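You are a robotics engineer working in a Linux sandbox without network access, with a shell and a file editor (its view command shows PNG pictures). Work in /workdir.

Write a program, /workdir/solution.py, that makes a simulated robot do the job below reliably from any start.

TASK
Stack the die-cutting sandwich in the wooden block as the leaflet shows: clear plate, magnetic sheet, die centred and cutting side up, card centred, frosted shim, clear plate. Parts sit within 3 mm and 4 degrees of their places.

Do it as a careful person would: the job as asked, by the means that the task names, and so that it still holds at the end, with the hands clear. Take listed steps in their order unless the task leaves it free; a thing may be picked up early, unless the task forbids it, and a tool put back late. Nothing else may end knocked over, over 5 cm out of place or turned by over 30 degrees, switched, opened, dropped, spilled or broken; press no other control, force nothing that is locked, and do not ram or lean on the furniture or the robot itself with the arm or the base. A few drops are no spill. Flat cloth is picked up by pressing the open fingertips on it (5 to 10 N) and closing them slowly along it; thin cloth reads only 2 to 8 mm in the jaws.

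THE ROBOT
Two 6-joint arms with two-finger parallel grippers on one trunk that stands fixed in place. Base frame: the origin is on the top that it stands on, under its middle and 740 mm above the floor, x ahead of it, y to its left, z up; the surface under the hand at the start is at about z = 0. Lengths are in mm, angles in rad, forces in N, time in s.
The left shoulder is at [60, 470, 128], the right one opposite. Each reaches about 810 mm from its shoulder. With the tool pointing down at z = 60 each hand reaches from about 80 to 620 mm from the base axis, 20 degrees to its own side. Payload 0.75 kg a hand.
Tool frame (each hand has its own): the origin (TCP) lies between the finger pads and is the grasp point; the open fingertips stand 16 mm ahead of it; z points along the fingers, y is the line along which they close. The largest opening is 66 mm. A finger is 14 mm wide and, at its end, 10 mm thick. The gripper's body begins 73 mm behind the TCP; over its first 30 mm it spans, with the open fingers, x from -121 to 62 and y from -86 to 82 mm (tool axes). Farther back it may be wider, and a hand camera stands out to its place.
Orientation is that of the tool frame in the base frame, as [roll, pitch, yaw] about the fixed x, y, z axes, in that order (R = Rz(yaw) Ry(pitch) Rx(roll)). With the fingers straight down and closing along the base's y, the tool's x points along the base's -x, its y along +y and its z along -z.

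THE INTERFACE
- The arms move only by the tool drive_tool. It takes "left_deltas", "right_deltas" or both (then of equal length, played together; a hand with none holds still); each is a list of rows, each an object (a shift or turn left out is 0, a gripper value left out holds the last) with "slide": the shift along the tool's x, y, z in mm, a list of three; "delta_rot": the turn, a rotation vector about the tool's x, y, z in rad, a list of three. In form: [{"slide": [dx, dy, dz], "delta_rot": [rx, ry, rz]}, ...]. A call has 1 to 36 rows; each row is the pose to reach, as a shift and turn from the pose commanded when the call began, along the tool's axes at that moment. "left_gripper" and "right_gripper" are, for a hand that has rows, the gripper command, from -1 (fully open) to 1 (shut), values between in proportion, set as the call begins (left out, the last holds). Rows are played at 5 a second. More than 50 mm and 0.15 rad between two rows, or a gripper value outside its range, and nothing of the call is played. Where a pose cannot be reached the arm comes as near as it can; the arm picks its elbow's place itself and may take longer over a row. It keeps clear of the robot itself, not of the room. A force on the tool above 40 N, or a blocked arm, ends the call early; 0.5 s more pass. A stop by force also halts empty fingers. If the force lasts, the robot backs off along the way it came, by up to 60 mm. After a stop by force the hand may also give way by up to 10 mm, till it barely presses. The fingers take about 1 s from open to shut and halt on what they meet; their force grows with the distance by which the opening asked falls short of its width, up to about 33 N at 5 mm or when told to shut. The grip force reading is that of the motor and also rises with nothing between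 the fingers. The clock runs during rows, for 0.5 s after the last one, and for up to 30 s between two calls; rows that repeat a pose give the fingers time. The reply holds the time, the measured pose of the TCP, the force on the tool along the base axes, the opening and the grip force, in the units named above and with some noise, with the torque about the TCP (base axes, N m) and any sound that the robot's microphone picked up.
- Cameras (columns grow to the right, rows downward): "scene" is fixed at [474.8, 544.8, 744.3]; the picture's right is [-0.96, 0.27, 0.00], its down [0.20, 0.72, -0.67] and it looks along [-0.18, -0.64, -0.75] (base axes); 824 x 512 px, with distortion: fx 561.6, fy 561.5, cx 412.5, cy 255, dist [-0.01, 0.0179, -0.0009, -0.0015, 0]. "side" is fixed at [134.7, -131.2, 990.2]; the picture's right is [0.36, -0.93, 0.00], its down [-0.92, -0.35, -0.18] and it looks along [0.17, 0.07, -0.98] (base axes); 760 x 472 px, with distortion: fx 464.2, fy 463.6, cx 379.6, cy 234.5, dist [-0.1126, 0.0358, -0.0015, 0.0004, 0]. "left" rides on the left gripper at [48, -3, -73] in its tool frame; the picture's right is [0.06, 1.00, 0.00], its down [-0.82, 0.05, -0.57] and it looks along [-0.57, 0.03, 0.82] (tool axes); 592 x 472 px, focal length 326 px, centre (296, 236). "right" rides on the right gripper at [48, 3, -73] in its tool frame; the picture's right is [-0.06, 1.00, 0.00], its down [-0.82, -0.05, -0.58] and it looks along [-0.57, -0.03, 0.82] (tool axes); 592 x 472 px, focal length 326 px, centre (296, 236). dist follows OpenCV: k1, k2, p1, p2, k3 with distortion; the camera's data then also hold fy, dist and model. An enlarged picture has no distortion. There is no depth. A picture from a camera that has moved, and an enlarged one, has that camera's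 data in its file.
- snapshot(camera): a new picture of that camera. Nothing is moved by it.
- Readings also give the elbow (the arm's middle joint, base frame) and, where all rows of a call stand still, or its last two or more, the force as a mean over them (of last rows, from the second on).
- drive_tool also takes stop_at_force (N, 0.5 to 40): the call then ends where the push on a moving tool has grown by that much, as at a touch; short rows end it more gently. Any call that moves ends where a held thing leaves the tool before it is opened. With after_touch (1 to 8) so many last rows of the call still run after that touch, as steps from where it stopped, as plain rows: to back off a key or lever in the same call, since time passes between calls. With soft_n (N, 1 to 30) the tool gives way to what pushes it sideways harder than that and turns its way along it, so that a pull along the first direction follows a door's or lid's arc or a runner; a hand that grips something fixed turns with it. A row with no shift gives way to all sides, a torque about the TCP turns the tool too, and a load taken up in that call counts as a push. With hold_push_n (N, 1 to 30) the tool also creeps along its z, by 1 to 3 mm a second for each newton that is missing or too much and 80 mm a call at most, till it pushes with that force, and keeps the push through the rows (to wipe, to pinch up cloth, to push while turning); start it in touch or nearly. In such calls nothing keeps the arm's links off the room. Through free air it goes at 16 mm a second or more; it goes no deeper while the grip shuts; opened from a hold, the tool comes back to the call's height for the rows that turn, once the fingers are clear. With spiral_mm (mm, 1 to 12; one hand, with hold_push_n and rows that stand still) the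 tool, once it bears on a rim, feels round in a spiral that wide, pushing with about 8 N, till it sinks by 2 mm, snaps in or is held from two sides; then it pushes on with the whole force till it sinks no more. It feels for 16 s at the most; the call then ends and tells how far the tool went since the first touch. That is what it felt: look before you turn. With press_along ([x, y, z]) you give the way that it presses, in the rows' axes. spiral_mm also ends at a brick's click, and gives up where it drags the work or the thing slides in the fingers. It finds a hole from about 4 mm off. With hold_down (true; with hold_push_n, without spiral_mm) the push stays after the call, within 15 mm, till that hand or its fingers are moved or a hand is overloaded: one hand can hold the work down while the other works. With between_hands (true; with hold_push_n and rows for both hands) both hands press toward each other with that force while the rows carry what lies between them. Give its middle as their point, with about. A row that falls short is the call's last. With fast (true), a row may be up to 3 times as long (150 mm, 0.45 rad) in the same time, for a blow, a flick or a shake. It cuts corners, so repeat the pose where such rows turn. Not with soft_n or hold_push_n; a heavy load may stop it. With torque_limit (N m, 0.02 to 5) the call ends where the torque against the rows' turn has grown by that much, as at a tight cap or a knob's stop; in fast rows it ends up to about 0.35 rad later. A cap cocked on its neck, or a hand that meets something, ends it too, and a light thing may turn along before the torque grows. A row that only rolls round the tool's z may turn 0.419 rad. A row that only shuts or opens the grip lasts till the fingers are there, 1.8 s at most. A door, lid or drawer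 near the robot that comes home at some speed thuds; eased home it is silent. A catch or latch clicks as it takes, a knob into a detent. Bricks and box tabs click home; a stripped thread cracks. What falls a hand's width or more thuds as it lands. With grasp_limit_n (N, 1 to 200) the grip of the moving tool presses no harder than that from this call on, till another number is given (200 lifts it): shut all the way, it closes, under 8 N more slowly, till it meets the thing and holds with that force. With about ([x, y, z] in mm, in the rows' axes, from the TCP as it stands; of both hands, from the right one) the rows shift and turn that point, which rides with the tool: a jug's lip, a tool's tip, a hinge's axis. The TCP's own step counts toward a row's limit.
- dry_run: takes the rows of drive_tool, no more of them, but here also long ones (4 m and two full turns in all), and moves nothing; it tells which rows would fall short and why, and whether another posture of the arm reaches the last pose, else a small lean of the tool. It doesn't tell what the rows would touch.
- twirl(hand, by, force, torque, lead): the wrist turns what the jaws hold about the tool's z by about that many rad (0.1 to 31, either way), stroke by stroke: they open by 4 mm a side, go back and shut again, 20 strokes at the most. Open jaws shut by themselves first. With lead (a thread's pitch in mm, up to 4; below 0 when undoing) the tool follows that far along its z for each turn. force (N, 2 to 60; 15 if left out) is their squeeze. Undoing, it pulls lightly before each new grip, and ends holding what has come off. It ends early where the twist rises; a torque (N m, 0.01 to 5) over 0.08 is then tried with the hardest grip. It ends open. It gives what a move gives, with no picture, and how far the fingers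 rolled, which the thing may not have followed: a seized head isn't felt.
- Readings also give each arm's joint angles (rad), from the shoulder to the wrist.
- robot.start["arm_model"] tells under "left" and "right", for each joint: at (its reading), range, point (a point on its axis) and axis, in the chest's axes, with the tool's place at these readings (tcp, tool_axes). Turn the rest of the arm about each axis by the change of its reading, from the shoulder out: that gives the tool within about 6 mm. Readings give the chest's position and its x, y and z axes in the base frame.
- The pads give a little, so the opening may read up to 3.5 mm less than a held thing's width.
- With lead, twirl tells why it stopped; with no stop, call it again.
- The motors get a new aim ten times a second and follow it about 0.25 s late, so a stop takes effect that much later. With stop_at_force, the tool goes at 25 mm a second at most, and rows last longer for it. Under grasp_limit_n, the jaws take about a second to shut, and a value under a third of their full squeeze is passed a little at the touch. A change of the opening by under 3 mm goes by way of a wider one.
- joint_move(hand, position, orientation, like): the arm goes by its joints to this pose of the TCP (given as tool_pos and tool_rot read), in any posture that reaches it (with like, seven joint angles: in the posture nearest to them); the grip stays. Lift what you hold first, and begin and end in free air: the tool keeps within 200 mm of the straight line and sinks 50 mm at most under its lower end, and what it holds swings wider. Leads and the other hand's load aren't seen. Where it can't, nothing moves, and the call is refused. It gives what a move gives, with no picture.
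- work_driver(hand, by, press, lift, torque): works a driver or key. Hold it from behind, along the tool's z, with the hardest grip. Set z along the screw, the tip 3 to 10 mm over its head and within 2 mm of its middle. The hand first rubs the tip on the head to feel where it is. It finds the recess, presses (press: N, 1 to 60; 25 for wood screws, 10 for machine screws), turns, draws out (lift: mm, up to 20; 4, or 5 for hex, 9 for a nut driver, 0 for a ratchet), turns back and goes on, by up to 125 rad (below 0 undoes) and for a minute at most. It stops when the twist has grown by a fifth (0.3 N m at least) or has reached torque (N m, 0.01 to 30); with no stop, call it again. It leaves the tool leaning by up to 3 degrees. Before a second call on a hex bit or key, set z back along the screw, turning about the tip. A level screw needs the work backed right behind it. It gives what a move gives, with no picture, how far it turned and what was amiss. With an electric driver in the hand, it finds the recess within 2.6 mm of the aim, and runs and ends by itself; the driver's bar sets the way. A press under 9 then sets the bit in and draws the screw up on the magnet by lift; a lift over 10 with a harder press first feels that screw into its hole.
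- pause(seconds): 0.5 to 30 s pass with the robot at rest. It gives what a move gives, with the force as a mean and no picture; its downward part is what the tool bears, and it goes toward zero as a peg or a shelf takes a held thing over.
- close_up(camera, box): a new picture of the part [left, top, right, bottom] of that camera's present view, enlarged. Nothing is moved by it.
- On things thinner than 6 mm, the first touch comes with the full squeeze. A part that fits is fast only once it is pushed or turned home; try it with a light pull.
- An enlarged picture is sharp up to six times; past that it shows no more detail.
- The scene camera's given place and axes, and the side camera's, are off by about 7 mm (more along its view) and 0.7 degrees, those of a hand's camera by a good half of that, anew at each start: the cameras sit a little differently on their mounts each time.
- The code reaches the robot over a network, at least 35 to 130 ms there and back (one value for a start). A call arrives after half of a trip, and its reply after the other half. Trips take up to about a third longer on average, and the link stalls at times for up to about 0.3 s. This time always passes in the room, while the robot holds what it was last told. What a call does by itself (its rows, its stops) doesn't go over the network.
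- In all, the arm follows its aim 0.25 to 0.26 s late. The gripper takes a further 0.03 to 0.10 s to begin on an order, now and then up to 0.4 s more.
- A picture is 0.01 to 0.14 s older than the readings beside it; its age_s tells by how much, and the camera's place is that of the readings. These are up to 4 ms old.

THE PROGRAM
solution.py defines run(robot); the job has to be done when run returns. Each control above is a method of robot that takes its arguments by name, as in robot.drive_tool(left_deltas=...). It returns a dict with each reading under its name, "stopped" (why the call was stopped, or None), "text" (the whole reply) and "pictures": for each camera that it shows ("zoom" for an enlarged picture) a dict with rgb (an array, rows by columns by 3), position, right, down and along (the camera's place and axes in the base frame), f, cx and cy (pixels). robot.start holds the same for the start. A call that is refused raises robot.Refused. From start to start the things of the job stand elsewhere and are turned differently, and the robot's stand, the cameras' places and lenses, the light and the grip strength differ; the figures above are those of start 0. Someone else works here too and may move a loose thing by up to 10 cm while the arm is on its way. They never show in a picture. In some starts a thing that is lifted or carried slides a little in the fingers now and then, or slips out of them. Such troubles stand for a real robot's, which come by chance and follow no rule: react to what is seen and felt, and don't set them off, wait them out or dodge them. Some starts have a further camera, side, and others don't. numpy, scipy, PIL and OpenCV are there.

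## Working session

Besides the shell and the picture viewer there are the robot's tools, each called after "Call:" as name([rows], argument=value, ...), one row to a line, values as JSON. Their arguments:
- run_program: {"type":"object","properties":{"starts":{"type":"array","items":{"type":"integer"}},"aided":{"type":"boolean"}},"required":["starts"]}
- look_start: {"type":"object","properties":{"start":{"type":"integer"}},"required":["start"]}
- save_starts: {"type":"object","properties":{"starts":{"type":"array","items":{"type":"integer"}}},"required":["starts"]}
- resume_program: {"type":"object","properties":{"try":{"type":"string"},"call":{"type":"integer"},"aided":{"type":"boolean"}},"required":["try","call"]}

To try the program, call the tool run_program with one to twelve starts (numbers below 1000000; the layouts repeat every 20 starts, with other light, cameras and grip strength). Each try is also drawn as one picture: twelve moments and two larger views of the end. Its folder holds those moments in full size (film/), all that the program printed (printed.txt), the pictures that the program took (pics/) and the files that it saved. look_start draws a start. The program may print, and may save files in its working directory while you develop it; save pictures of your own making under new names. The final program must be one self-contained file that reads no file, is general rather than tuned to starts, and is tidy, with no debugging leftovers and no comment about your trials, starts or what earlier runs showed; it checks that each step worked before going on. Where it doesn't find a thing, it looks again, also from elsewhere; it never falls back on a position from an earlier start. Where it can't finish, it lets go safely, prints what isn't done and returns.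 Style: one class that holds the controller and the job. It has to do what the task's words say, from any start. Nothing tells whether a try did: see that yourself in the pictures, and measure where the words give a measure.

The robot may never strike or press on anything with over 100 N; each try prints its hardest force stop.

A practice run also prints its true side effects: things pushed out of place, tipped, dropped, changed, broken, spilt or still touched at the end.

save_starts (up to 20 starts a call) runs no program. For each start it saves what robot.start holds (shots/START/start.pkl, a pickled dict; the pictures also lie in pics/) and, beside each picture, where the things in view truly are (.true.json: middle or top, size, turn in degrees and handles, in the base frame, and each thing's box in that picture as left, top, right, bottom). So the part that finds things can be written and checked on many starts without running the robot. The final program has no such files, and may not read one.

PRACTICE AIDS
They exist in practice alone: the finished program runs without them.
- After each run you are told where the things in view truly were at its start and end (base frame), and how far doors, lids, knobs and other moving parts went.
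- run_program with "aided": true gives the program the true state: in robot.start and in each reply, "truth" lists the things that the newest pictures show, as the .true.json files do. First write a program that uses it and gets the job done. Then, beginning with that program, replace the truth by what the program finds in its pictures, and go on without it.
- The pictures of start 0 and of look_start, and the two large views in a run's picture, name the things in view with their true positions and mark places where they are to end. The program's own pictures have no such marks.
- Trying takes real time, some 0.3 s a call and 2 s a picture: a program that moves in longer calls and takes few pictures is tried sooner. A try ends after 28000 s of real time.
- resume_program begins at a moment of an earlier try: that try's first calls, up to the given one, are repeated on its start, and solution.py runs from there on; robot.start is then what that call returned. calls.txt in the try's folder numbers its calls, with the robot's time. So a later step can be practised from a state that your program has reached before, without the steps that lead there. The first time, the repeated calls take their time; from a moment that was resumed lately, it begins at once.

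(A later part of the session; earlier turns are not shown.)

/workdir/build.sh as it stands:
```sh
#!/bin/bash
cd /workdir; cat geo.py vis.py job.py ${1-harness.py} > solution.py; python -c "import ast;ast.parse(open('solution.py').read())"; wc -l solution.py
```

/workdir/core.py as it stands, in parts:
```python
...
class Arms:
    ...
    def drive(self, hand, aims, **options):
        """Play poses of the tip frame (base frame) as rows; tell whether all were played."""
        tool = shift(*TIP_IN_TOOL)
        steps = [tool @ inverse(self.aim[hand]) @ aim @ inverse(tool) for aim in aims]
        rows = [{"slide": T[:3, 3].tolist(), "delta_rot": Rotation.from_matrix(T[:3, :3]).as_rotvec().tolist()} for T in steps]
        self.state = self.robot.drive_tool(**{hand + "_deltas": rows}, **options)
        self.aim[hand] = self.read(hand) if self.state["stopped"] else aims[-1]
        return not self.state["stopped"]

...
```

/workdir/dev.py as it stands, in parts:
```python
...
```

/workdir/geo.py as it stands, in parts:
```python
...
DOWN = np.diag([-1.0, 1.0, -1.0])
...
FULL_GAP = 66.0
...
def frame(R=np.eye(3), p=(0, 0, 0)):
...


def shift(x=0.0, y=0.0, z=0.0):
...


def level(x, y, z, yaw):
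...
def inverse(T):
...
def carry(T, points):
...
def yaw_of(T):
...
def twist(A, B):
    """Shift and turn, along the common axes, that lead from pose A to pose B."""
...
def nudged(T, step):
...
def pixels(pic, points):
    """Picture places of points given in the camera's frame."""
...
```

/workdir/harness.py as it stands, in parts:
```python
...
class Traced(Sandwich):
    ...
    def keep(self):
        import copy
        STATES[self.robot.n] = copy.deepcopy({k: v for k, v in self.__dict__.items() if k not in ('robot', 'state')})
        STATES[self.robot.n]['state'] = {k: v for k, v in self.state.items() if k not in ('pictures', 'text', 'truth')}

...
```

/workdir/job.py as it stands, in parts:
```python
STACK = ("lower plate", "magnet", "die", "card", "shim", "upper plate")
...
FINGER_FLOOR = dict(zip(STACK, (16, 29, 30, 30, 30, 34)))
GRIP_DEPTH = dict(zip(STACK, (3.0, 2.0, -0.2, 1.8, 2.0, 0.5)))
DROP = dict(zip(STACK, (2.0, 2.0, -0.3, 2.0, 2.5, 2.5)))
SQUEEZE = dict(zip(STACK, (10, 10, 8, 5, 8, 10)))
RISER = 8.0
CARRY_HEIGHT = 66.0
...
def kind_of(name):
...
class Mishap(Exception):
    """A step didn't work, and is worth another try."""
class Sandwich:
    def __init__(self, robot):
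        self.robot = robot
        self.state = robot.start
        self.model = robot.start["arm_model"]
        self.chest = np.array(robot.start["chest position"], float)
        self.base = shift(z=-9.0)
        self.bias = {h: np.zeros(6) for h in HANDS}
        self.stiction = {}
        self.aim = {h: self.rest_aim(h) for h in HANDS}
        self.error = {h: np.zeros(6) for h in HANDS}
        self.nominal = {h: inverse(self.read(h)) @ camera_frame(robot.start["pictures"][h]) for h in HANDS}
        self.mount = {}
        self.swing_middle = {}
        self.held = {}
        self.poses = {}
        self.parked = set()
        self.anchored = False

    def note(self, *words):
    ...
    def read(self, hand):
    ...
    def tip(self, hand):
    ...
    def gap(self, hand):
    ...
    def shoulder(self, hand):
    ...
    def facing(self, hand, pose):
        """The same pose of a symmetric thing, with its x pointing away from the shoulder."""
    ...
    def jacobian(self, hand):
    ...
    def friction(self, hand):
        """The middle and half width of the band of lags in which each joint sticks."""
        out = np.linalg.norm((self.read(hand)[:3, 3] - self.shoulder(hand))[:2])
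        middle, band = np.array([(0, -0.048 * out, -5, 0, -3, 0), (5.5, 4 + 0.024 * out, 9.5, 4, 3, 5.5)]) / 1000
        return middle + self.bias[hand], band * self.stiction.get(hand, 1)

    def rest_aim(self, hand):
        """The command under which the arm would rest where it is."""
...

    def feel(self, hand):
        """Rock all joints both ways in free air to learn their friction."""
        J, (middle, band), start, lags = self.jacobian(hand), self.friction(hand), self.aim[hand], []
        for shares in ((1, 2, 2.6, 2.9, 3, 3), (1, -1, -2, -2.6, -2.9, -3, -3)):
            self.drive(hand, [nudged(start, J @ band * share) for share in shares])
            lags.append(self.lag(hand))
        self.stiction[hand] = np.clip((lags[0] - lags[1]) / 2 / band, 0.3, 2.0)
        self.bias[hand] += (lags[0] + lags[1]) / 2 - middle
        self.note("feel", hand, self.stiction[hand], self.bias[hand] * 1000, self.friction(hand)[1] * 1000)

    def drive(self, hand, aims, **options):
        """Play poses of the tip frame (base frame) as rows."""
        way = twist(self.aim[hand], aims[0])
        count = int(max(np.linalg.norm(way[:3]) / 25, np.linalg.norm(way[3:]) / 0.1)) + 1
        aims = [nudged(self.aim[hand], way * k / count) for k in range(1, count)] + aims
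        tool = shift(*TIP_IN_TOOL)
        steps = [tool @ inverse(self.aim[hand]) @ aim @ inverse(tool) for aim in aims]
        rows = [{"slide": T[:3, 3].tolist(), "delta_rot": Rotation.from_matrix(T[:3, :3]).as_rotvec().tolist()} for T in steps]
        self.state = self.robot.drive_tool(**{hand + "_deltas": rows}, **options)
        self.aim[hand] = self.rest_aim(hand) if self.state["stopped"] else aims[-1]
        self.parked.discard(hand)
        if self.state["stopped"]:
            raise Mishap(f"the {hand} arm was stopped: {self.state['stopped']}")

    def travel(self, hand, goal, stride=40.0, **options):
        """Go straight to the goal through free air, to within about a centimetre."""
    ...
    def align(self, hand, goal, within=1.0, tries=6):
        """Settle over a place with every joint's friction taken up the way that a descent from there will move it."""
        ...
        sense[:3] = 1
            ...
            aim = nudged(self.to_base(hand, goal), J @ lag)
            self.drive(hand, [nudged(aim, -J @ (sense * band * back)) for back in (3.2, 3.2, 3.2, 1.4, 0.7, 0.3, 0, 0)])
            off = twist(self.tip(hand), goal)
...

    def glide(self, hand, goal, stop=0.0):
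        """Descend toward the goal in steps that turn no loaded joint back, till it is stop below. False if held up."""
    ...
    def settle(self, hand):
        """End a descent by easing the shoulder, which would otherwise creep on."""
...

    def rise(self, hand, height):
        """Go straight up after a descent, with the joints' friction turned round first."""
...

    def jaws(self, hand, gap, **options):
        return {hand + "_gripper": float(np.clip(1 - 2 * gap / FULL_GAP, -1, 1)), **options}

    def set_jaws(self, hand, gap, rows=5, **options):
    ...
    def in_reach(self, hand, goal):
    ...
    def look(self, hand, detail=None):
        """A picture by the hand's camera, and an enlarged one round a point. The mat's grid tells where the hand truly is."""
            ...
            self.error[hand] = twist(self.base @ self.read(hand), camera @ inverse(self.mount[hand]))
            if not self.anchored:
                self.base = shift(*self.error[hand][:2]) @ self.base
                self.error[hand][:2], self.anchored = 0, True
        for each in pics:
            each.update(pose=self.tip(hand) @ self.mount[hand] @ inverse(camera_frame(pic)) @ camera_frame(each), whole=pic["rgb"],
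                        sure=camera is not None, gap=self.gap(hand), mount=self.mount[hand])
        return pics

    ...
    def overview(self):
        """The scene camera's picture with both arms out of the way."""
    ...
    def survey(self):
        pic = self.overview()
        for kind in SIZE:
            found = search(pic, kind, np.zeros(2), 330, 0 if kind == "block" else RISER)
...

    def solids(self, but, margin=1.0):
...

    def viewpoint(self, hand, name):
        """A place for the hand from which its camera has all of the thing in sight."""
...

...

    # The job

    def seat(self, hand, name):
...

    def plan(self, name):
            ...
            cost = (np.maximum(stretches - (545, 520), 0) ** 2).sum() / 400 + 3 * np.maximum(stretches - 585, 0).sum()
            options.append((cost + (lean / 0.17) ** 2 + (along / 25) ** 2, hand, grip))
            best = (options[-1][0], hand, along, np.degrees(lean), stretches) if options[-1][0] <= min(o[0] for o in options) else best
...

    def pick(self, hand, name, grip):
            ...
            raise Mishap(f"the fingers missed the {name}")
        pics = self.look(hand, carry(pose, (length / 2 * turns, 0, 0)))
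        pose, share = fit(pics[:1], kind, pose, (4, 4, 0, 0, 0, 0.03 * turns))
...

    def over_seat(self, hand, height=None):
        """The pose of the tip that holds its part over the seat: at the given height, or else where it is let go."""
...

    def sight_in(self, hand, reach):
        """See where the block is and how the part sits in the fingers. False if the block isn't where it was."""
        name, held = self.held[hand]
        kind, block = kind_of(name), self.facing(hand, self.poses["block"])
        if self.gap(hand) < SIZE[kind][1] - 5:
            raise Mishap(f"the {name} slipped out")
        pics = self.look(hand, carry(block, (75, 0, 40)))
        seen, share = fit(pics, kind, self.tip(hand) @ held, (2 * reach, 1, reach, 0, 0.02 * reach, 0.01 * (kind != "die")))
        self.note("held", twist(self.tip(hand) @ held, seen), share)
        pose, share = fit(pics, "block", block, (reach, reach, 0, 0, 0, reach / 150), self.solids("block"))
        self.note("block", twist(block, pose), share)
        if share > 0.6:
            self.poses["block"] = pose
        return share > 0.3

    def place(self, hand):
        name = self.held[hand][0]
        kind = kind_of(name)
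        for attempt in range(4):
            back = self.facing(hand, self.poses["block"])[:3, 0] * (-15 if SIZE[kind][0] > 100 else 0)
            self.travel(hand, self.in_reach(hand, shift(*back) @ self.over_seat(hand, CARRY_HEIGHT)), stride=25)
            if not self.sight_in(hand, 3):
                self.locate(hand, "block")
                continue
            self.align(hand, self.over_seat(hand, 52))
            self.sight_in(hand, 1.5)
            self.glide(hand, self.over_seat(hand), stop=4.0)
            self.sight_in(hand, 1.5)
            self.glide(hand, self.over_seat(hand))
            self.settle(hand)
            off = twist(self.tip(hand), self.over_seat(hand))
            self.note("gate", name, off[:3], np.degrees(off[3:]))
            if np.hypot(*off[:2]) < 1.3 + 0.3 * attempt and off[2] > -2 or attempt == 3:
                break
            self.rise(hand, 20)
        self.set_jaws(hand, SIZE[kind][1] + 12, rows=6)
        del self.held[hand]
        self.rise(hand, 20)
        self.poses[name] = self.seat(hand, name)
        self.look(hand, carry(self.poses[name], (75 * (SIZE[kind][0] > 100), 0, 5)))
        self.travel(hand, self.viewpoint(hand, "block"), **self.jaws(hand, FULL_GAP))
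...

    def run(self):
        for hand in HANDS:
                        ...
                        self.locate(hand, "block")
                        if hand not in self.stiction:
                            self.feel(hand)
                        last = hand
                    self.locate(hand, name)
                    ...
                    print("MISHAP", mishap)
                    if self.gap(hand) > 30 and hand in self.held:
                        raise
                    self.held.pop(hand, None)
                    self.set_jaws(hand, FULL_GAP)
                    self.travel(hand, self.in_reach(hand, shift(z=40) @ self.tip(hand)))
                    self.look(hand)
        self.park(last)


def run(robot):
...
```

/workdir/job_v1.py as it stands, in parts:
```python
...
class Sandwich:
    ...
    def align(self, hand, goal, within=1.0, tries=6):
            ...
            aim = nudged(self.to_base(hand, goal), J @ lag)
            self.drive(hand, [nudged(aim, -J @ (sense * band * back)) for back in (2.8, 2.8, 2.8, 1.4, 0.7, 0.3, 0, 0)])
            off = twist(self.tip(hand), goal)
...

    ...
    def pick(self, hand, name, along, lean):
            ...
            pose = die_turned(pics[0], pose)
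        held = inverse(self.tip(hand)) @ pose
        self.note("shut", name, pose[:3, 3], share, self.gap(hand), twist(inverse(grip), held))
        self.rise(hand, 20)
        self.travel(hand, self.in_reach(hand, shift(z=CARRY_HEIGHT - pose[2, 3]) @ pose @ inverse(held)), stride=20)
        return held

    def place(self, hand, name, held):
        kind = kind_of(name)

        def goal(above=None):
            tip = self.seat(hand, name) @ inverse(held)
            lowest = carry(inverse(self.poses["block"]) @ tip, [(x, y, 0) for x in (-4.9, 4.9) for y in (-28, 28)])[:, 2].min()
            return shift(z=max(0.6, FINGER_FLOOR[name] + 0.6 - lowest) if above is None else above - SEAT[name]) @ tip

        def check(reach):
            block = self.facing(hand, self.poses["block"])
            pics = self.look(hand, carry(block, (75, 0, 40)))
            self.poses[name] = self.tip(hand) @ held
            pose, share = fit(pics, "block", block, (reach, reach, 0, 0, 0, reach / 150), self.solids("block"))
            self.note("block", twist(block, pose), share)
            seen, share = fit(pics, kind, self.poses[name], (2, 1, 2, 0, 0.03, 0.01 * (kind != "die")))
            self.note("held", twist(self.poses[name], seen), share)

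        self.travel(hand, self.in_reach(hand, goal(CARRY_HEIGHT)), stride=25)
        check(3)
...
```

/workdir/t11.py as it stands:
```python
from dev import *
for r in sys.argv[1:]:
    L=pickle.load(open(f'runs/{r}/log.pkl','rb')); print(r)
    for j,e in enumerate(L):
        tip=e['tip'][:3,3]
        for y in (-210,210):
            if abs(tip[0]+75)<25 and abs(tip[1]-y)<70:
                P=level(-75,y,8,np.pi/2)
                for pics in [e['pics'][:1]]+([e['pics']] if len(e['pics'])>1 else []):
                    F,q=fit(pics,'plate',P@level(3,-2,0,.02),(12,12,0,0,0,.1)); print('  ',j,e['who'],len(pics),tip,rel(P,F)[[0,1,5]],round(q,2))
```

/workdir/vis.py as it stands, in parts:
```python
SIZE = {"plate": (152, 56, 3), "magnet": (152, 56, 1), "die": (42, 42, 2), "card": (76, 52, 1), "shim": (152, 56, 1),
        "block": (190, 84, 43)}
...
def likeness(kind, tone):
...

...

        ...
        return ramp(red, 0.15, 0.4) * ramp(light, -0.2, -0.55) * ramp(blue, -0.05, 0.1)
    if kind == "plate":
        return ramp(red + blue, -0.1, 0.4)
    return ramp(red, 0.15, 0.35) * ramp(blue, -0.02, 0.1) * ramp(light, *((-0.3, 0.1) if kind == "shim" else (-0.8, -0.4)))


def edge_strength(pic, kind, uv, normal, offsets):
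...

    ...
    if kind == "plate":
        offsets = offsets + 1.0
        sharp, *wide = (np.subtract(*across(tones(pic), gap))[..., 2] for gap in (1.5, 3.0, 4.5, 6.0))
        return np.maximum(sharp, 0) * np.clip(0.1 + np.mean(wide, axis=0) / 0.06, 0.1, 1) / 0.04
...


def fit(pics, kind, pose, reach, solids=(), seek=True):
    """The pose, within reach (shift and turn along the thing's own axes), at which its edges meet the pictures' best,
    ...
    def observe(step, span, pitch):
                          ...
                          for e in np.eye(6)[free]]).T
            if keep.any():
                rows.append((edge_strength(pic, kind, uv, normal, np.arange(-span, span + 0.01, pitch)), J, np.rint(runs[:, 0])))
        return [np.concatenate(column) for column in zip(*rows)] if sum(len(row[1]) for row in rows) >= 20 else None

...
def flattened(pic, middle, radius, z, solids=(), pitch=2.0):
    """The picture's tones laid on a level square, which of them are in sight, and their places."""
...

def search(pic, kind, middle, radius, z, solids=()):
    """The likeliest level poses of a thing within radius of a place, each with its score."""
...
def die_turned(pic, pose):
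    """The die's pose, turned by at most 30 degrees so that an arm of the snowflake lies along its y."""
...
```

```bash
cd /workdir && python - <<'P'
s=open('vis.py').read()
def rep(a,b):
    global s
    assert s.count(a)==1,(s.count(a),a)
    s=s.replace(a,b)
def between(a,b,new):
    global s
    i=s.index(a); j=s.index(b,i); s=s[:i]+new+s[j:]
rep("        offsets = offsets + 1.0\n","")
rep('''            if keep.any():
''','''            if kind == "plate":
                rim = np.abs(((pixels(pic, carry(view, points + (0, 0, 3))) - uv) * normal).sum(1, keepdims=True))
                uv = uv + normal * np.clip(1.1 - 0.2 * rim, 0, 1)  # a narrow rim blurs outward
            if keep.any():
''')
rep('''def search(pic,''','''def grid_repeat(pic, scene):
    """The shift, by whole bold squares of the grid, that makes a hand's picture agree best with the scene's."""
    def layout(picture, middle):
        tone, seen, _ = flattened(picture, middle, 240, 4.0, pitch=4.0)
        return cv2.GaussianBlur(np.clip(tone[..., 1], 0, 0.4), (0, 0), 1.5), seen

    middle = carry(pic["pose"], (0, 0, 200))
    own, seen = layout(pic, middle)
    steps = [np.array((x, y, 0)) for x in (-50, 0, 50) for y in (-50, 0, 50)]
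    return min(steps, key=lambda step: np.abs(own - layout(scene, middle + step)[0])[seen].mean())


def search(pic,''')
open('vis.py','w').write(s)

s=open('job.py').read()
rep("(3.0, 2.0, -0.2, 1.8, 2.0, 0.5)","(3.0, 2.0, 0.0, 1.8, 2.0, 0.5)")
rep("DROP = dict(zip(STACK, (2.0, 2.0, -0.3, 2.0, 2.5, 2.5)))","DROP = dict(zip(STACK, (2.0, 2.0, 1.0, 2.0, 2.5, 2.5)))")
rep("(10, 10, 8, 5, 8, 10)","(25, 25, 15, 10, 20, 25)")
rep("        self.stiction = {}\n","")
rep("band * self.stiction.get(hand, 1)","band")
between("    def feel(","    def drive(","")
rep('''self.rest_aim(hand) if self.state["stopped"]''','''self.read(hand) if self.state["stopped"]''')
rep("(3.2, 3.2, 3.2, 1.4","(2.8, 2.8, 2.8, 1.4")
between("    def rise(","    def jaws(",'''    def rise(self, hand, height, **options):
        """Go straight up after a descent, with the joints' friction turned round first."""
        J, (_, band) = self.jacobian(hand), self.friction(hand)
        lifting = np.linalg.solve(J, np.r_[0, 0, 1, 0, 0, 0])
        slack = J @ (band * (0, -1.2, -1.1, 0, 1.3 * np.sign(lifting[4]), 0))
        shares = np.arange(-1 if options else 1, 7).clip(0) / 6
        self.drive(hand, [nudged(self.aim[hand], slack * min(1, 3 * t) + np.r_[0, 0, height * t * t, 0, 0, 0]) for t in shares], **options)
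        self.note("rise", self.tip(hand)[:3, 3], self.gap(hand))

''')
rep('''            if not self.anchored:
                self.base = shift(*self.error[hand][:2]) @ self.base
                self.error[hand][:2], self.anchored = 0, True
''','''            if not self.anchored:
                step = grid_repeat({**pic, "pose": camera, "gap": self.gap(hand), "mount": self.mount[hand]}, self.scene)
                self.note("anchor", self.error[hand][:2], step)
                self.base = shift(*self.error[hand][:2] + step[:2]) @ self.base
                self.error[hand][:2], self.anchored = 0, True
''')
rep("        pic = self.overview()\n","        pic = self.scene = self.overview()\n")
between("    def viewpoint(","    # The job",'''    def viewpoint(self, hand, name, attempt=0):
        """A place for the hand from which its camera has all of the thing in sight, past what the hand holds."""
        pose, length = self.facing(hand, self.poses[name]), SIZE[kind_of(name)][0]
        pose = level(*pose[:2, 3], 0, yaw_of(pose))
        nearer = np.sign(carry(inverse(pose) @ self.base, self.shoulder(hand))[1])
        aside = 85 * nearer * (-1) ** attempt if hand in self.held else 0
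        return self.in_reach(hand, pose @ frame(DOWN, (35 - length / 2, aside, 100 if name == "block" else 70)))

    def recognise(self, pics, name, solids):
        """The thing's pose in these pictures, where it is believed to be or round about, or None."""
        kind, known = kind_of(name), self.poses[name]
        reach = (12, 12, 0, 0, 0, 0.1 * (kind != "die"))
        pose, share = fit(pics, kind, known, reach, solids)
        if share < 0.55:
            guesses = [pose for z in ((0,) if kind == "block" else (0, RISER)) for _, pose in search(pics[0], kind, known[:3, 3], 150, z, solids)[:2]]
            pose, share = max((fit(pics, kind, guess, reach, solids) for guess in guesses), key=lambda option: option[1])
        self.note("recognise", name, pose[:3, 3], np.degrees(yaw_of(pose)), share)
        if share < 0.55:
            return None
        return die_turned(pics[0], pose @ level(0, 0, 0, np.pi / 2 - yaw_of(pose))) if kind == "die" else pose

    def locate(self, hand, name):
        for attempt in range(6):
            self.travel(hand, self.viewpoint(hand, name, attempt), **({} if hand in self.held else self.jaws(hand, FULL_GAP)))
            pose = self.recognise(self.look(hand), name, self.solids(name) if hand in self.held else ())
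            if pose is not None:
                moved, self.poses[name] = np.linalg.norm(pose[:2, 3] - self.poses[name][:2, 3]), pose
                if moved < 20:
                    return
            elif attempt % 2:
                self.poses[name] = search(self.overview(), kind_of(name), self.poses[name][:3, 3], 150, 0)[0][1]
        raise RuntimeError(f"the {name} isn't to be found")

''')
rep("(lean / 0.17) ** 2 + (along / 25) ** 2","(lean / 0.17) ** 2 + (along / 15) ** 2")
between("        pics = self.look(hand, carry(pose, (length / 2 * turns","    def over_seat(",'''        held = inverse(self.tip(hand)) @ pose
        held[1, 3] = 0
        self.held[hand] = name, held
        self.note("shut", name, self.gap(hand), twist(grip, inverse(held)))
        self.rise(hand, 20)
        self.see_held(hand, self.look(hand, carry(self.tip(hand) @ held, (length / 2 * turns, 0, 0))))
        self.travel(hand, self.in_reach(hand, shift(z=CARRY_HEIGHT - pose[2, 3]) @ pose @ inverse(self.held[hand][1])), stride=20)

    def see_held(self, hand, pics):
        """Find how the part sits in the fingers now."""
        name, held = self.held[hand]
        kind, believed = kind_of(name), self.tip(hand) @ held
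        if self.gap(hand) < SIZE[kind][1] - 5:
            raise Mishap(f"the {name} slipped out")
        pose, share = fit(pics[:1], kind, believed, (5, 1, 3, 0, 0.1, 0.03 * (kind != "die")))
        pose, share = fit(pics, kind, pose, (1.5, 0.5, 1, 0, 0.02, 0.01 * (kind != "die")))
        if kind == "die":
            pose = die_turned(pics[0], pose)
        change = twist(np.eye(4), inverse(believed) @ pose)
        self.note("held", change[:3], np.degrees(change[3:]), share, self.gap(hand))
        if share > 0.5:
            self.held[hand] = name, inverse(self.tip(hand)) @ pose

''')
between("    def sight_in(","    def run(self):",'''    def sight_in(self, hand, reach):
        """See where the block is and how the part sits in the fingers. False if the block isn't where it was."""
        block = self.facing(hand, self.poses["block"])
        pics = self.look(hand, carry(block, (75, 0, 40)))
        self.see_held(hand, pics)
        pose, share = fit(pics, "block", block, (reach, reach, 0, 0, 0, reach / 150), self.solids("block"))
        self.note("block", twist(block, pose), share)
        if share > 0.55:
            self.poses["block"] = pose
        return share > 0.45

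    def place(self, hand):
        name = self.held[hand][0]
        kind, located = kind_of(name), False
        for attempt in range(5):
            self.travel(hand, self.in_reach(hand, self.over_seat(hand, CARRY_HEIGHT)), stride=25)
            self.see_held(hand, self.look(hand))
            self.align(hand, self.over_seat(hand, 53))
            if not self.sight_in(hand, 3) and not located:
                self.rise(hand, 25)
                self.locate(hand, "block")
                located = True
                continue
            located = False
            self.glide(hand, self.over_seat(hand), stop=5.0)
            self.sight_in(hand, 1.5)
            self.glide(hand, self.over_seat(hand))
            self.settle(hand)
            off = twist(self.tip(hand), self.over_seat(hand))
            self.note("gate", name, off[:3], np.degrees(off[3:]))
            if np.hypot(*off[:2]) < 1.3 + 0.3 * attempt and off[2] > -2 or attempt == 4:
                break
            self.rise(hand, 25)
        self.rise(hand, 20, **self.jaws(hand, SIZE[kind][1] + 7))
        del self.held[hand]
        self.poses[name] = self.seat(hand, name)
        self.look(hand, carry(self.poses[name], (75 * (SIZE[kind][0] > 100), 0, 5)))
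        self.travel(hand, self.viewpoint(hand, "block"), **self.jaws(hand, FULL_GAP))
        self.look(hand)

''')
rep('''                        if hand not in self.stiction:
                            self.feel(hand)
''','')
rep('''                    if self.gap(hand) > 30 and hand in self.held:
                        raise
                    self.held.pop(hand, None)
                    self.set_jaws(hand, FULL_GAP)
                    self.travel(hand, self.in_reach(hand, shift(z=40) @ self.tip(hand)))
                    self.look(hand)
''','''                    self.held.pop(hand, None)
                    self.travel(hand, self.in_reach(hand, shift(z=40) @ self.tip(hand)), **self.jaws(hand, FULL_GAP))
                    self.look(hand)
            else:
                raise RuntimeError("gave up")
''')
open('job.py','w').write(s)
h=open('harness.py').read()
h=h.replace("if k not in ('robot', 'state')","if k not in ('robot', 'state', 'scene')")
open('harness.py','w').write(h)
P
python t11.py 014_start10 020_start1 | cut -c1-100 | awk '{$1=$1};1' | head -60; ./build.sh
```

```text
014_start10
1 run locate 1 [ -70.09 -249.47 74.04] [ 0.15 -0.33 -0.02] 0.98
2 run pick 1 [ -74.2 -240.62 35.51] [-0.44 -0.25 -0.02] 0.98
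3 run pick 1 [ -75.56 -239.52 19.82] [-0.42 -0.23 -0. ] 0.96
4 run pick 1 [ -75.95 -240.84 5.38] [-0.11 0.59 -0.42] 0.98
4 run pick 2 [ -75.95 -240.84 5.38] [-0.06 0.59 -0.45] 0.98
47 run locate 1 [-75.78 249.13 72.31] [ 0.12 -0.22 0.03] 1.0
48 run pick 1 [-74.15 214.15 34.54] [ 0.11 -0.18 -0.04] 1.0
49 run pick 1 [-75.1 211. 22.23] [-0.07 -0.18 -0.06] 0.98
50 run pick 1 [-75.59 209.86 6.83] [ 0.04 0.56 -0.17] 1.0
50 run pick 2 [-75.59 209.86 6.83] [ 0.1 0.54 -0.12] 1.0
020_start1
1 run locate 1 [ -73.21 -157.18 72.94] [ 0.26 -0.31 0.02] 1.0
2 run pick 1 [ -74.15 -183.81 25.32] [-0.26 -0.2 0. ] 1.0
3 run pick 1 [ -74.23 -189.16 16.83] [ 0.45 -0.19 -0.02] 1.0
4 run pick 1 [ -75.89 -189.69 5.64] [-0.37 0.67 0.47] 1.0
4 run pick 2 [ -75.89 -189.69 5.64] [-1.04 0.67 0.58] 0.97
51 run locate 1 [-75.06 249.03 64.6 ] [ 0.14 -0.33 0.06] 1.0
52 run pick 1 [-80.95 217.09 31.37] [ 0.1 -0.23 -0.08] 0.95
53 run pick 1 [-74.58 211.22 22.19] [-0.09 -0.19 -0.05] 0.97
54 run pick 1 [-76.1 210.49 7.13] [ 0.45 1.06 -0.21] 1.0
54 run pick 2 [-76.1 210.49 7.13] [ 0.57 1.05 -0.15] 1.0
979 solution.py
```

Call:
run_program(starts=[7,10,0,13,2,3], aided=true)

```text
start 7: the program ran to its end; ended at 144 s after 88 calls; force stops 0; side effects: none; picture: runs/021_start7/film.png
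truly, at the start (base frame, mm): lay-up block middle [221.0, 19.0, 31.0], turned -99.0 degrees; narrow cutting plate middle [182.0, 209.0, 19.0], turned -90.0 degrees; narrow magnetic sheet middle [316.0, -210.0, 18.0], turned -90.0 degrees; snowflake die middle [333.0, 60.0, 18.0], turned -90.0 degrees; card panel middle [334.0, -45.0, 18.0], turned -90.0 degrees; narrow frosted shim middle [312.0, 210.0, 18.0], turned -90.0 degrees; narrow cutting plate middle [186.0, -211.0, 19.0], turned -90.0 degrees; green project board middle [259.0, 0.0, 9.0], turned -90.0 degrees; sandwich leaflet middle [535.0, 11.0, 133.0], turned -87.0 degrees
truly, at the end (base frame, mm): lay-up block middle [221.0, 19.0, 31.0], turned -99.0 degrees; narrow cutting plate middle [182.0, 209.0, 19.0], turned -90.0 degrees; narrow magnetic sheet middle [221.0, 20.0, 39.0], turned -98.0 degrees; snowflake die middle [333.0, 60.0, 18.0], turned -90.0 degrees; card panel middle [334.0, -45.0, 18.0], turned -90.0 degrees; narrow frosted shim middle [312.0, 210.0, 18.0], turned -90.0 degrees; narrow cutting plate middle [220.0, 19.0, 37.0], turned -99.0 degrees
ow 9 (right hand): the held thing left the tool; the commanded pose is now the measured one []
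MISHAP the right arm was stopped: stopped in row 9 (right hand): the held thing left the tool; the commanded pose is now the measured one
Traceback (most recent call last):
  File "solution.py", line 972, in run
    Traced(Spy(robot)).run()
    ~~~~~~~~~~~~~~~~~~~~~~^^
  File "solution.py", line 886, in run
    self.locate(hand, name)
    ~~~~~~~~~~~^^^^^^^^^^^^
  File "solution.py", line 762, in locate
    raise RuntimeError(f"the {name} isn't to be found")
RuntimeError: the magnet isn't to be found

start 10: the program ran to its end; ended at 344 s after 264 calls; force stops 0; side effects: none; picture: runs/021_start10/film.png
truly, at the start (base frame, mm): lay-up block middle [225.0, 70.0, 31.0], turned -90.0 degrees; narrow cutting plate middle [195.0, 280.0, 19.0], turned -90.0 degrees; narrow magnetic sheet middle [325.0, -140.0, 18.0], turned -90.0 degrees; snowflake die middle [345.0, 130.0, 18.0], turned -90.0 degrees; card panel middle [345.0, 25.0, 18.0], turned -90.0 degrees; narrow frosted shim middle [325.0, 280.0, 18.0], turned -90.0 degrees; narrow cutting plate middle [195.0, -140.0, 19.0], turned -90.0 degrees; green project board middle [270.0, 70.0, 9.0], turned -90.0 degrees; sandwich leaflet middle [544.0, 53.0, 133.0], turned -89.0 degrees
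truly, at the end (base frame, mm): lay-up block middle [225.0, 71.0, 31.0], turned -90.0 degrees; narrow cutting plate middle [225.0, 70.0, 45.0], turned -90.0 degrees; narrow magnetic sheet middle [225.0, 71.0, 39.0], turned -90.0 degrees; snowflake die middle [226.0, 70.0, 40.0], turned -90.0 degrees; card panel middle [226.0, 71.0, 42.0], turned -89.0 degrees; narrow frosted shim middle [225.0, 71.0, 43.0], turned -89.0 degrees; narrow cutting plate middle [226.0, 71.0, 37.0], turned -90.0 degrees

start 0: the program ran to its end; ended at 164 s after 113 calls; force stops 0; side effects: none; picture: runs/021_start0/film.png
truly, at the start (base frame, mm): lay-up block middle [299.0, -50.0, 31.0], turned -13.0 degrees; narrow cutting plate middle [288.0, 178.0, 19.0], turned -89.0 degrees; narrow magnetic sheet middle [424.0, -240.0, 18.0], turned -89.0 degrees; snowflake die middle [440.0, 30.0, 18.0], turned -89.0 degrees; card panel middle [441.0, -75.0, 18.0], turned -89.0 degrees; narrow frosted shim middle [418.0, 180.0, 18.0], turned -89.0 degrees; narrow cutting plate middle [294.0, -242.0, 19.0], turned -89.0 degrees; green project board middle [366.0, -31.0, 9.0], turned -89.0 degrees; sandwich leaflet middle [638.0, -42.0, 133.0], turned -89.0 degrees
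truly, at the end (base frame, mm): lay-up block middle [299.0, -50.0, 31.0], turned -13.0 degrees; narrow cutting plate middle [288.0, 178.0, 19.0], turned -89.0 degrees; narrow magnetic sheet middle [299.0, -50.0, 39.0], turned 167.0 degrees; snowflake die middle [440.0, 30.0, 18.0], turned -89.0 degrees; card panel middle [441.0, -75.0, 18.0], turned -89.0 degrees; narrow frosted shim middle [418.0, 180.0, 18.0], turned -89.0 degrees; narrow cutting plate middle [299.0, -50.0, 37.0], turned 167.0 degrees
Traceback (most recent call last):
  File "solution.py", line 972, in run
    Traced(Spy(robot)).run()
    ~~~~~~~~~~~~~~~~~~~~~~^^
  File "solution.py", line 886, in run
    self.locate(hand, name)
    ~~~~~~~~~~~^^^^^^^^^^^^
  File "solution.py", line 762, in locate
    raise RuntimeError(f"the {name} isn't to be found")
RuntimeError: the die isn't to be found

start 13: the program ran to its end; ended at 128 s after 97 calls; force stops 0; side effects: none; picture: runs/021_start13/film.png
truly, at the start (base frame, mm): lay-up block middle [263.0, 64.0, 31.0], turned 134.0 degrees; narrow cutting plate middle [282.0, 255.0, 19.0], turned -96.0 degrees; narrow magnetic sheet middle [368.0, -176.0, 18.0], turned -96.0 degrees; snowflake die middle [415.0, 90.0, 18.0], turned -96.0 degrees; card panel middle [405.0, -14.0, 18.0], turned -96.0 degrees; narrow frosted shim middle [411.0, 242.0, 18.0], turned -96.0 degrees; narrow cutting plate middle [238.0, -163.0, 19.0], turned -96.0 degrees; green project board middle [335.0, 38.0, 9.0], turned -96.0 degrees; sandwich leaflet middle [634.0, 21.0, 133.0], turned -89.0 degrees
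truly, at the end (base frame, mm): lay-up block middle [263.0, 64.0, 31.0], turned 134.0 degrees; narrow cutting plate middle [282.0, 255.0, 19.0], turned -96.0 degrees; narrow magnetic sheet middle [361.0, -183.0, 18.0], turned -95.0 degrees; snowflake die middle [415.0, 90.0, 18.0], turned -96.0 degrees; card panel middle [405.0, -14.0, 18.0], turned -96.0 degrees; narrow frosted shim middle [411.0, 242.0, 18.0], turned -96.0 degrees; narrow cutting plate middle [263.0, 64.0, 37.0], turned -46.0 degrees; green project board middle [335.0, 38.0, 9.0], turned -96.0 degrees; sandwich leaflet middle [634.0, 21.0, 133.0], turned -89.0 degrees
ped: stopped in row 1 (right hand): the held thing left the tool; the commanded pose is now the measured one
   !! 95 drive_tool stopped in row 6 (right hand): the held thing left the tool; the commanded pose is now the measured one []
MISHAP the right arm was stopped: stopped in row 6 (right hand): the held thing left the tool; the commanded pose is now the measured one
Traceback (most recent call last):
  File "solution.py", line 972, in run
    Traced(Spy(robot)).run()
    ~~~~~~~~~~~~~~~~~~~~~~^^
  File "solution.py", line 896, in run
    raise RuntimeError("gave up")
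RuntimeError: gave up

start 2: the program ran to its end; ended at 326 s after 254 calls; force stops 0; side effects: none; picture: runs/021_start2/film.png
truly, at the start (base frame, mm): lay-up block middle [181.0, -30.0, 31.0], turned 87.0 degrees; narrow cutting plate middle [140.0, 190.0, 19.0], turned -89.0 degrees; narrow magnetic sheet middle [274.0, -229.0, 18.0], turned -89.0 degrees; snowflake die middle [292.0, 41.0, 18.0], turned -89.0 degrees; card panel middle [293.0, -64.0, 18.0], turned -89.0 degrees; narrow frosted shim middle [270.0, 191.0, 18.0], turned -89.0 degrees; narrow cutting plate middle [144.0, -230.0, 19.0], turned -89.0 degrees
truly, at the end (base frame, mm): lay-up block middle [181.0, -30.0, 31.0], turned 87.0 degrees; narrow cutting plate middle [181.0, -30.0, 45.0], turned -93.0 degrees; narrow magnetic sheet middle [180.0, -30.0, 39.0], turned -93.0 degrees; snowflake die middle [181.0, -32.0, 40.0], turned -91.0 degrees; card panel middle [181.0, -31.0, 42.0], turned -93.0 degrees; narrow frosted shim middle [181.0, -30.0, 43.0], turned -93.0 degrees; narrow cutting plate middle [180.0, -31.0, 37.0], turned -93.0 degrees

start 3: the program ran to its end; ended at 341 s after 273 calls; force stops 0; side effects: none; picture: runs/021_start3/film.png
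truly, at the start (base frame, mm): lay-up block middle [175.0, 16.0, 31.0], turned 93.0 degrees; narrow cutting plate middle [174.0, 249.0, 19.0], turned -88.0 degrees; narrow magnetic sheet middle [320.0, -165.0, 18.0], turned -88.0 degrees; snowflake die middle [330.0, 105.0, 18.0], turned -88.0 degrees; card panel middle [334.0, 1.0, 18.0], turned -88.0 degrees; narrow frosted shim middle [304.0, 255.0, 18.0], turned -88.0 degrees; narrow cutting plate middle [191.0, -170.0, 19.0], turned -88.0 degrees; sandwich leaflet middle [537.0, 70.0, 133.0], turned -90.0 degrees; green project board middle [257.0, 43.0, 9.0], turned -88.0 degrees
truly, at the end (base frame, mm): lay-up block middle [175.0, 16.0, 31.0], turned 93.0 degrees; narrow cutting plate middle [175.0, 16.0, 45.0], turned -87.0 degrees; narrow magnetic sheet middle [174.0, 17.0, 39.0], turned -87.0 degrees; snowflake die middle [177.0, 15.0, 40.0], turned -87.0 degrees; card panel middle [175.0, 16.0, 42.0], turned -87.0 degrees; narrow frosted shim middle [175.0, 16.0, 43.0], turned -87.0 degrees; narrow cutting plate middle [175.0, 17.0, 37.0], turned -87.0 degrees
```

```bash
cd /workdir; cat > tr.sh <<'E'
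#!/bin/bash
# usage: tr.sh run [from [to]]
cat runs/$1/trace.txt | grep -v "glide\|survey\|^  File\|^    [a-z~^]" | sed 's/ run / /; s/True //; s/  */ /g; s/\[ /[/g; s/; the commanded pose is now the measured one//' | cut -c1-150 | awk -v a=${2-0} -v b=${3-9999} '{ if ($1+0>0) t=$1+0; if (t>=a && t<=b) print }'
E
chmod +x tr.sh; ./tr.sh 021_start7 60; echo; ./tr.sh 021_start0 110; echo; ./tr.sh 021_start13 65
```

```text
60 settle [-38.48 20.17 24.19]
60 gate lower plate [0.52 0.16 1.44] [0.2 -0.16 -0.12]
62 rise [-38.57 20.76 43.89] 62.7
62 look #8 c42 place [-2.35 -0.59 0.25] [-0.96 -1.32 0.74] tip [-38.54 20.6 43.95] gap 62.7
64 look #9 c44 place [-0.02 -1.9 0.39] [-1.23 -1.5 0.51] tip [-47.65 -40.59 94.76] gap 65.7
64 plan magnet 0.26 right 0 5.0 [374.46 515.95]
67 look #10 c46 locate [2.91 -0.56 -0.56] [-1.77 -0.78 1.14] tip [54.64 -248.46 67.14] gap 65.7
67 recognise magnet [55.04 -209.76 8. ] 89.99 1.0
69 look #11 c48 pick [1.38 0.2 -1.07] [-1.5 -0.57 1.21] tip [54.59 -212.81 38.31] gap 65.7
71 align 0 [-0.5 0.01 1.63] [0.02 -0.13 -0.09] [7.31 -11.73 0.13 0.08 -0.14 0.01]
71 look #12 c50 pick [0.94 0.2 -0.71] [-1.5 -0.58 1.44] tip [55.1 -209.77 19.15] gap 65.7
71 hover magnet [55.06 -209.75 8. ] 1.0
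78 settle [55.28 -210.39 6.45]
81 jaws [54.88 -210.28 5.65]
81 shut magnet 55.0 [-0.53 0. -0.77 0. 0. 0.01]
82 rise [53.84 -210.95 25.25] 55.0
82 look #13 c60 pick [1.02 0.06 -0.86] [-1.62 -0.63 1.43] tip [53.91 -211.1 25.11] gap 55.0
82 held [-0.42 -0.05 -0.13] [0. -0.2 0.02] 0.94 55.0
89 look #14 c63 place [-1.7 -0.43 0.25] [-0.98 -1.49 0.58] tip [-41.36 13.35 65.06] gap 55.0
89 held [0.32 -0.01 -0.19] [0. 0.18 0.01] 0.97 55.0
92 align 0 [2.32 0.84 1.93] [0.12 -0.19 0.03] [3.61 -11.17 -9.03 -1.17 3.28 -4.74]
 !! 65 drive_tool stopped in row 9 (right hand): the held thing left the tool []
 >> 65 drive_tool sheet (-1.0 -0.2) z [38.0, 39.0] yaw 1 tilt 0
MISHAP the right arm was stopped: stopped in row 9 (right hand): the held thing left the tool
95 look #15 c67 run [-1.51 -0.54 0.29] [-1. -1.4 0.38] tip [-38.32 16.48 94.61] gap 65.9
95 plan magnet 0.26 right 0 5.0 [374.07 515.95]
99 look #16 c69 locate [2.86 -0.21 -0.54] [-1.73 -0.68 1.04] tip [60.33 -246.96 72.89] gap 65.9
99 recognise magnet [170.31 -265.61 0. ] 60.26 0.0
102 look #17 c71 locate [3. -0.48 -0.71] [-1.82 -0.62 1.12] tip [57.24 -249.49 74.08] gap 65.9
102 recognise magnet [184.28 -271.1 0. ] 60.13 0.0
116 look #18 c76 locate [2.46 -1.62 0.32] [-1.1 -1.32 1. ] tip [-50.13 -148.79 78.02] gap 65.9
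116 recognise magnet [-30.13 54.76 8. ] 81.31 0.15
119 look #19 c78 locate [1.98 -1.43 0.28] [-1.18 -1.23 1.09] tip [-50.49 -147.09 77.9 ] gap 65.9
119 recognise magnet [-30.65 53.77 8. ] 81.17 0.1
133 look #20 c83 locate [0.22 -0.97 0.39] [-1.01 -1.5 0.78] tip [-52.02 -60.46 81.64] gap 65.9
133 recognise magnet [-35.56 51.85 8. ] 81.5 0.12
136 look #21 c85 locate [0.25 -0.82 0.23] [-1.12 -1.39 0.84] tip [-52.37 -59.36 81.08] gap 65.9
136 recognise magnet [-35.52 51.7 8. ] 81.37 0.08
Traceback (most recent call last):
RuntimeError: the magnet isn't to be found

110 align 0 [0.78 0.85 1.49] [0.07 -0.23 -0.05] [3.67 -12.23 -9.6 -0.04 0.3 -2.57]
110 look #18 c75 place sight_in [-1.09 -0.79 -2.24] [-2.47 -0.78 0.59] tip [-68.72 -18.33 50.15] gap 55.0
110 held [-0.36 0.01 0.14] [0. -0.18 0.05] 0.8 55.0
110 block [-0. -0.33 0. 0. 0. 0. ] 0.84
 >> 80 drive_tool sheet (0.0 0.0) z [46.0, 48.0] yaw 0 tilt 1
 >> 81 drive_tool sheet (0.0 0.0) z [44.0, 46.0] yaw 0 tilt 1
117 look #19 c83 place sight_in [-1.1 -0.6 -2.43] [-2.44 -0.77 0.64] tip [-67.63 -18.11 34.36] gap 55.0
117 held [-0.1 0.02 -0.05] [-0. -0.1 -0.03] 0.68 55.0
117 block [0.04 0.16 0. 0. 0. -0. ] 0.8
 >> 84 drive_tool sheet (-0.2 1.0) z [42.0, 44.0] yaw 0 tilt 1
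 >> 85 drive_tool sheet (0.0 0.0) z [41.0, 43.0] yaw 0 tilt 1
 >> 86 drive_tool sheet (0.0 0.0) z [40.0, 42.0] yaw 0 tilt 1
122 settle [-66.77 -18.19 29.65]
122 gate magnet [-0.63 0.64 0.41] [-0.05 0.25 -0.15]
 >> 88 drive_tool sheet (0.0 0.0) z [38.0, 39.0] yaw 0 tilt 0
125 rise [-66.87 -17.75 48.26] 63.0
125 look #20 c90 place [-1.35 -0.54 -2.03] [-2.48 -0.77 0.6 ] tip [-67.12 -17.69 48.67] gap 63.0
126 look #21 c92 place [-0.28 -0.09 -2.42] [-2.42 -1.15 0.41] tip [-124.35 -7.67 90.18] gap 65.8
126 plan die 7.47 right 0 20.0 [581.1 472.83]
129 look #22 c94 locate [-2.22 -1.26 -1.91] [-2.46 -0.29 0.16] tip [29.72 -11.51 73.31] gap 65.8
129 recognise die [205.92 34.82 8. ] 0.0 0.32
131 look #23 c96 locate [-2.3 -1.32 -1.88] [-2.53 -0.3 0.08] tip [32.68 -10.96 73.32] gap 65.8
131 recognise die [220.9 40.72 0. ] 0.0 0.32
142 look #24 c101 locate [-1.89 -1.55 -1.68] [-2.53 -0.33 0.07] tip [37.76 -14.13 72.91] gap 65.8
142 recognise die [206.13 37.14 8. ] 0.0 0.29
144 look #25 c103 locate [-2.06 -1.44 -1.71] [-2.54 -0.34 0.08] tip [37.39 -13.31 72.47] gap 65.8
144 recognise die [206.51 37.45 8. ] 0.0 0.29
156 look #26 c108 locate [-2.22 -1.66 -1.86] [-2.49 -0.24 0.06] tip [36.74 -14.3 72.32] gap 65.8
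156 recognise die [176.51 -11.63 8. ] 0.0 0.3
157 look #27 c110 locate [-2.1 -1.76 -1.92] [-2.51 -0.24 0.03] tip [37.26 -13.5 72.76] gap 65.8
157 recognise die [220. 41.16 0. ] 0.0 0.32
Traceback (most recent call last):
RuntimeError: the die isn't to be found

65 look #9 c43 place [0.23 -0.21 -0.6 ] [-1.32 1.9 4.28] tip [-30.18 -32.39 96.48] gap 66.0
65 plan magnet 8.65 right -10 15.0 [398.29 568.3 ]
68 look #10 c45 locate [-3.99 0.51 -0.14] [-0.44 2.29 3.64] tip [45.86 -246.52 65.98] gap 66.0
68 recognise magnet [55.05 -209.75 8. ] 89.98 0.98
70 look #11 c47 pick [-3.45 0.74 -0.81] [-0.37 1.17 3.52] tip [52.09 -221.05 33.14] gap 66.0
72 align 0 [0.57 0.8 0.59] [-0.12 0.14 0.11] [4.44 -5.91 -6.56 5.17 3.18 -7.3 ]
72 look #12 c49 pick [-3.46 1.03 -0.62] [-0.36 1.02 3.51] tip [54.47 -220.26 20.87] gap 66.0
72 hover magnet [55.05 -209.82 8. ] 1.0
78 settle [55.43 -219.4 7.86]
80 jaws [54.23 -218.97 7.96]
80 shut magnet 55.0 [0.85 -0.03 0.7 0. -0. 0. ]
82 rise [54.1 -219.46 26.56] 55.0
82 look #13 c58 pick [-3.52 1.21 -0.47] [-0.33 0.99 3.59] tip [54.04 -219.28 26.71] gap 55.0
82 held [0.13 -0.05 0.36] [0. -0.38 0.17] 0.86 55.0
 !! 59 drive_tool stopped in row 4 (right hand): the held thing left the tool []
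MISHAP the right arm was stopped: stopped in row 4 (right hand): the held thing left the tool
86 look #14 c61 run [-3.9 1.57 -0.16] [-0.09 1.37 3.79] tip [47.26 -228.18 97.07] gap 65.9
86 plan magnet 8.65 right -10 15.0 [396.45 568.3 ]
88 look #15 c63 locate [-4.42 0.82 -0.29] [-0.46 2.23 3.62] tip [53.57 -253.33 78.29] gap 65.9
88 recognise magnet [52.22 -214.56 8. ] 90.46 0.92
90 look #16 c65 pick [-3.36 1.11 -0.99] [-0.38 1.08 3.56] tip [51.83 -221.1 41.3 ] gap 65.9
93 align 0 [-3.52 -4.48 -9.57] [-1.51 0.93 0.11] [5.75 8.57 4.98 -4.09 4.99 -0.75]
95 align 1 [0.07 -0.39 0.17] [-0. 0.07 0.29] [5.21 8.28 5. -7.38 5.69 -5.23]
95 look #17 c68 pick [-3.24 0.74 -0.76] [-0.43 0.92 3.46] tip [52.35 -224.55 21.33] gap 65.9
95 hover magnet [52.24 -214.51 8. ] 0.95
101 settle [52.79 -225.64 6.82]
104 jaws [52.26 -225.69 6.82]
104 shut magnet 55.2 [-1.18 -0. -0.44 -0. 0. -0. ]
106 rise [51.43 -226.05 26.32] 51.9
106 look #18 c78 pick [-3.43 1.23 -0.48] [-0.25 1.07 3.54] tip [51.23 -225.57 26.6 ] gap 51.9
106 held [0.68 0.06 0.68] [0. -2.92 -0.14] 0.0 51.9
 !! 79 drive_tool stopped in row 1 (right hand): the held thing left the tool []
MISHAP the right arm was stopped: stopped in row 1 (right hand): the held thing left the tool
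108 look #19 c81 run [-4.06 1.37 -0.51] [-0.21 1.05 3.68] tip [48.3 -227.6 66.95] gap 65.5
108 plan magnet 8.65 right -10 15.0 [391.68 568.3 ]
110 look #20 c83 locate [-4.43 0.65 -0.19] [-0.37 2.31 3.7 ] tip [51.97 -258.99 77.6 ] gap 65.5
110 recognise magnet [50.99 -216.41 8. ] 90.66 0.98
112 look #21 c85 pick [-3.47 1.03 -1.02] [-0.36 1.05 3.54] tip [51.42 -223.85 41.16] gap 65.5
115 align 0 [-2.35 -1.32 -5.31] [-0.57 0.58 -0.27] [7.11 6.76 6.62 -1.13 0.61 2.47]
117 align 1 [0.49 0.59 0.91] [0.19 0.21 0.13] [4.9 7.21 2.77 3.54 5.32 -4.31]
117 look #22 c88 pick [-3.46 0.87 -0.69] [-0.36 0.99 3.51] tip [50.64 -227.16 20.69] gap 65.5
117 hover magnet [51.06 -216.51 8. ] 0.98
122 settle [50.62 -227.41 7.28]
125 jaws [49.97 -227.37 7.18]
125 shut magnet 54.9 [-0.85 0.01 -0.09 0. 0.01 -0. ]
 !! 95 drive_tool stopped in row 6 (right hand): the held thing left the tool []
MISHAP the right arm was stopped: stopped in row 6 (right hand): the held thing left the tool
128 look #23 c97 run [-3.61 1.24 -0.72] [-0.24 1.18 3.69] tip [47.08 -229. 67.94] gap 65.4
Traceback (most recent call last):
RuntimeError: gave up
```

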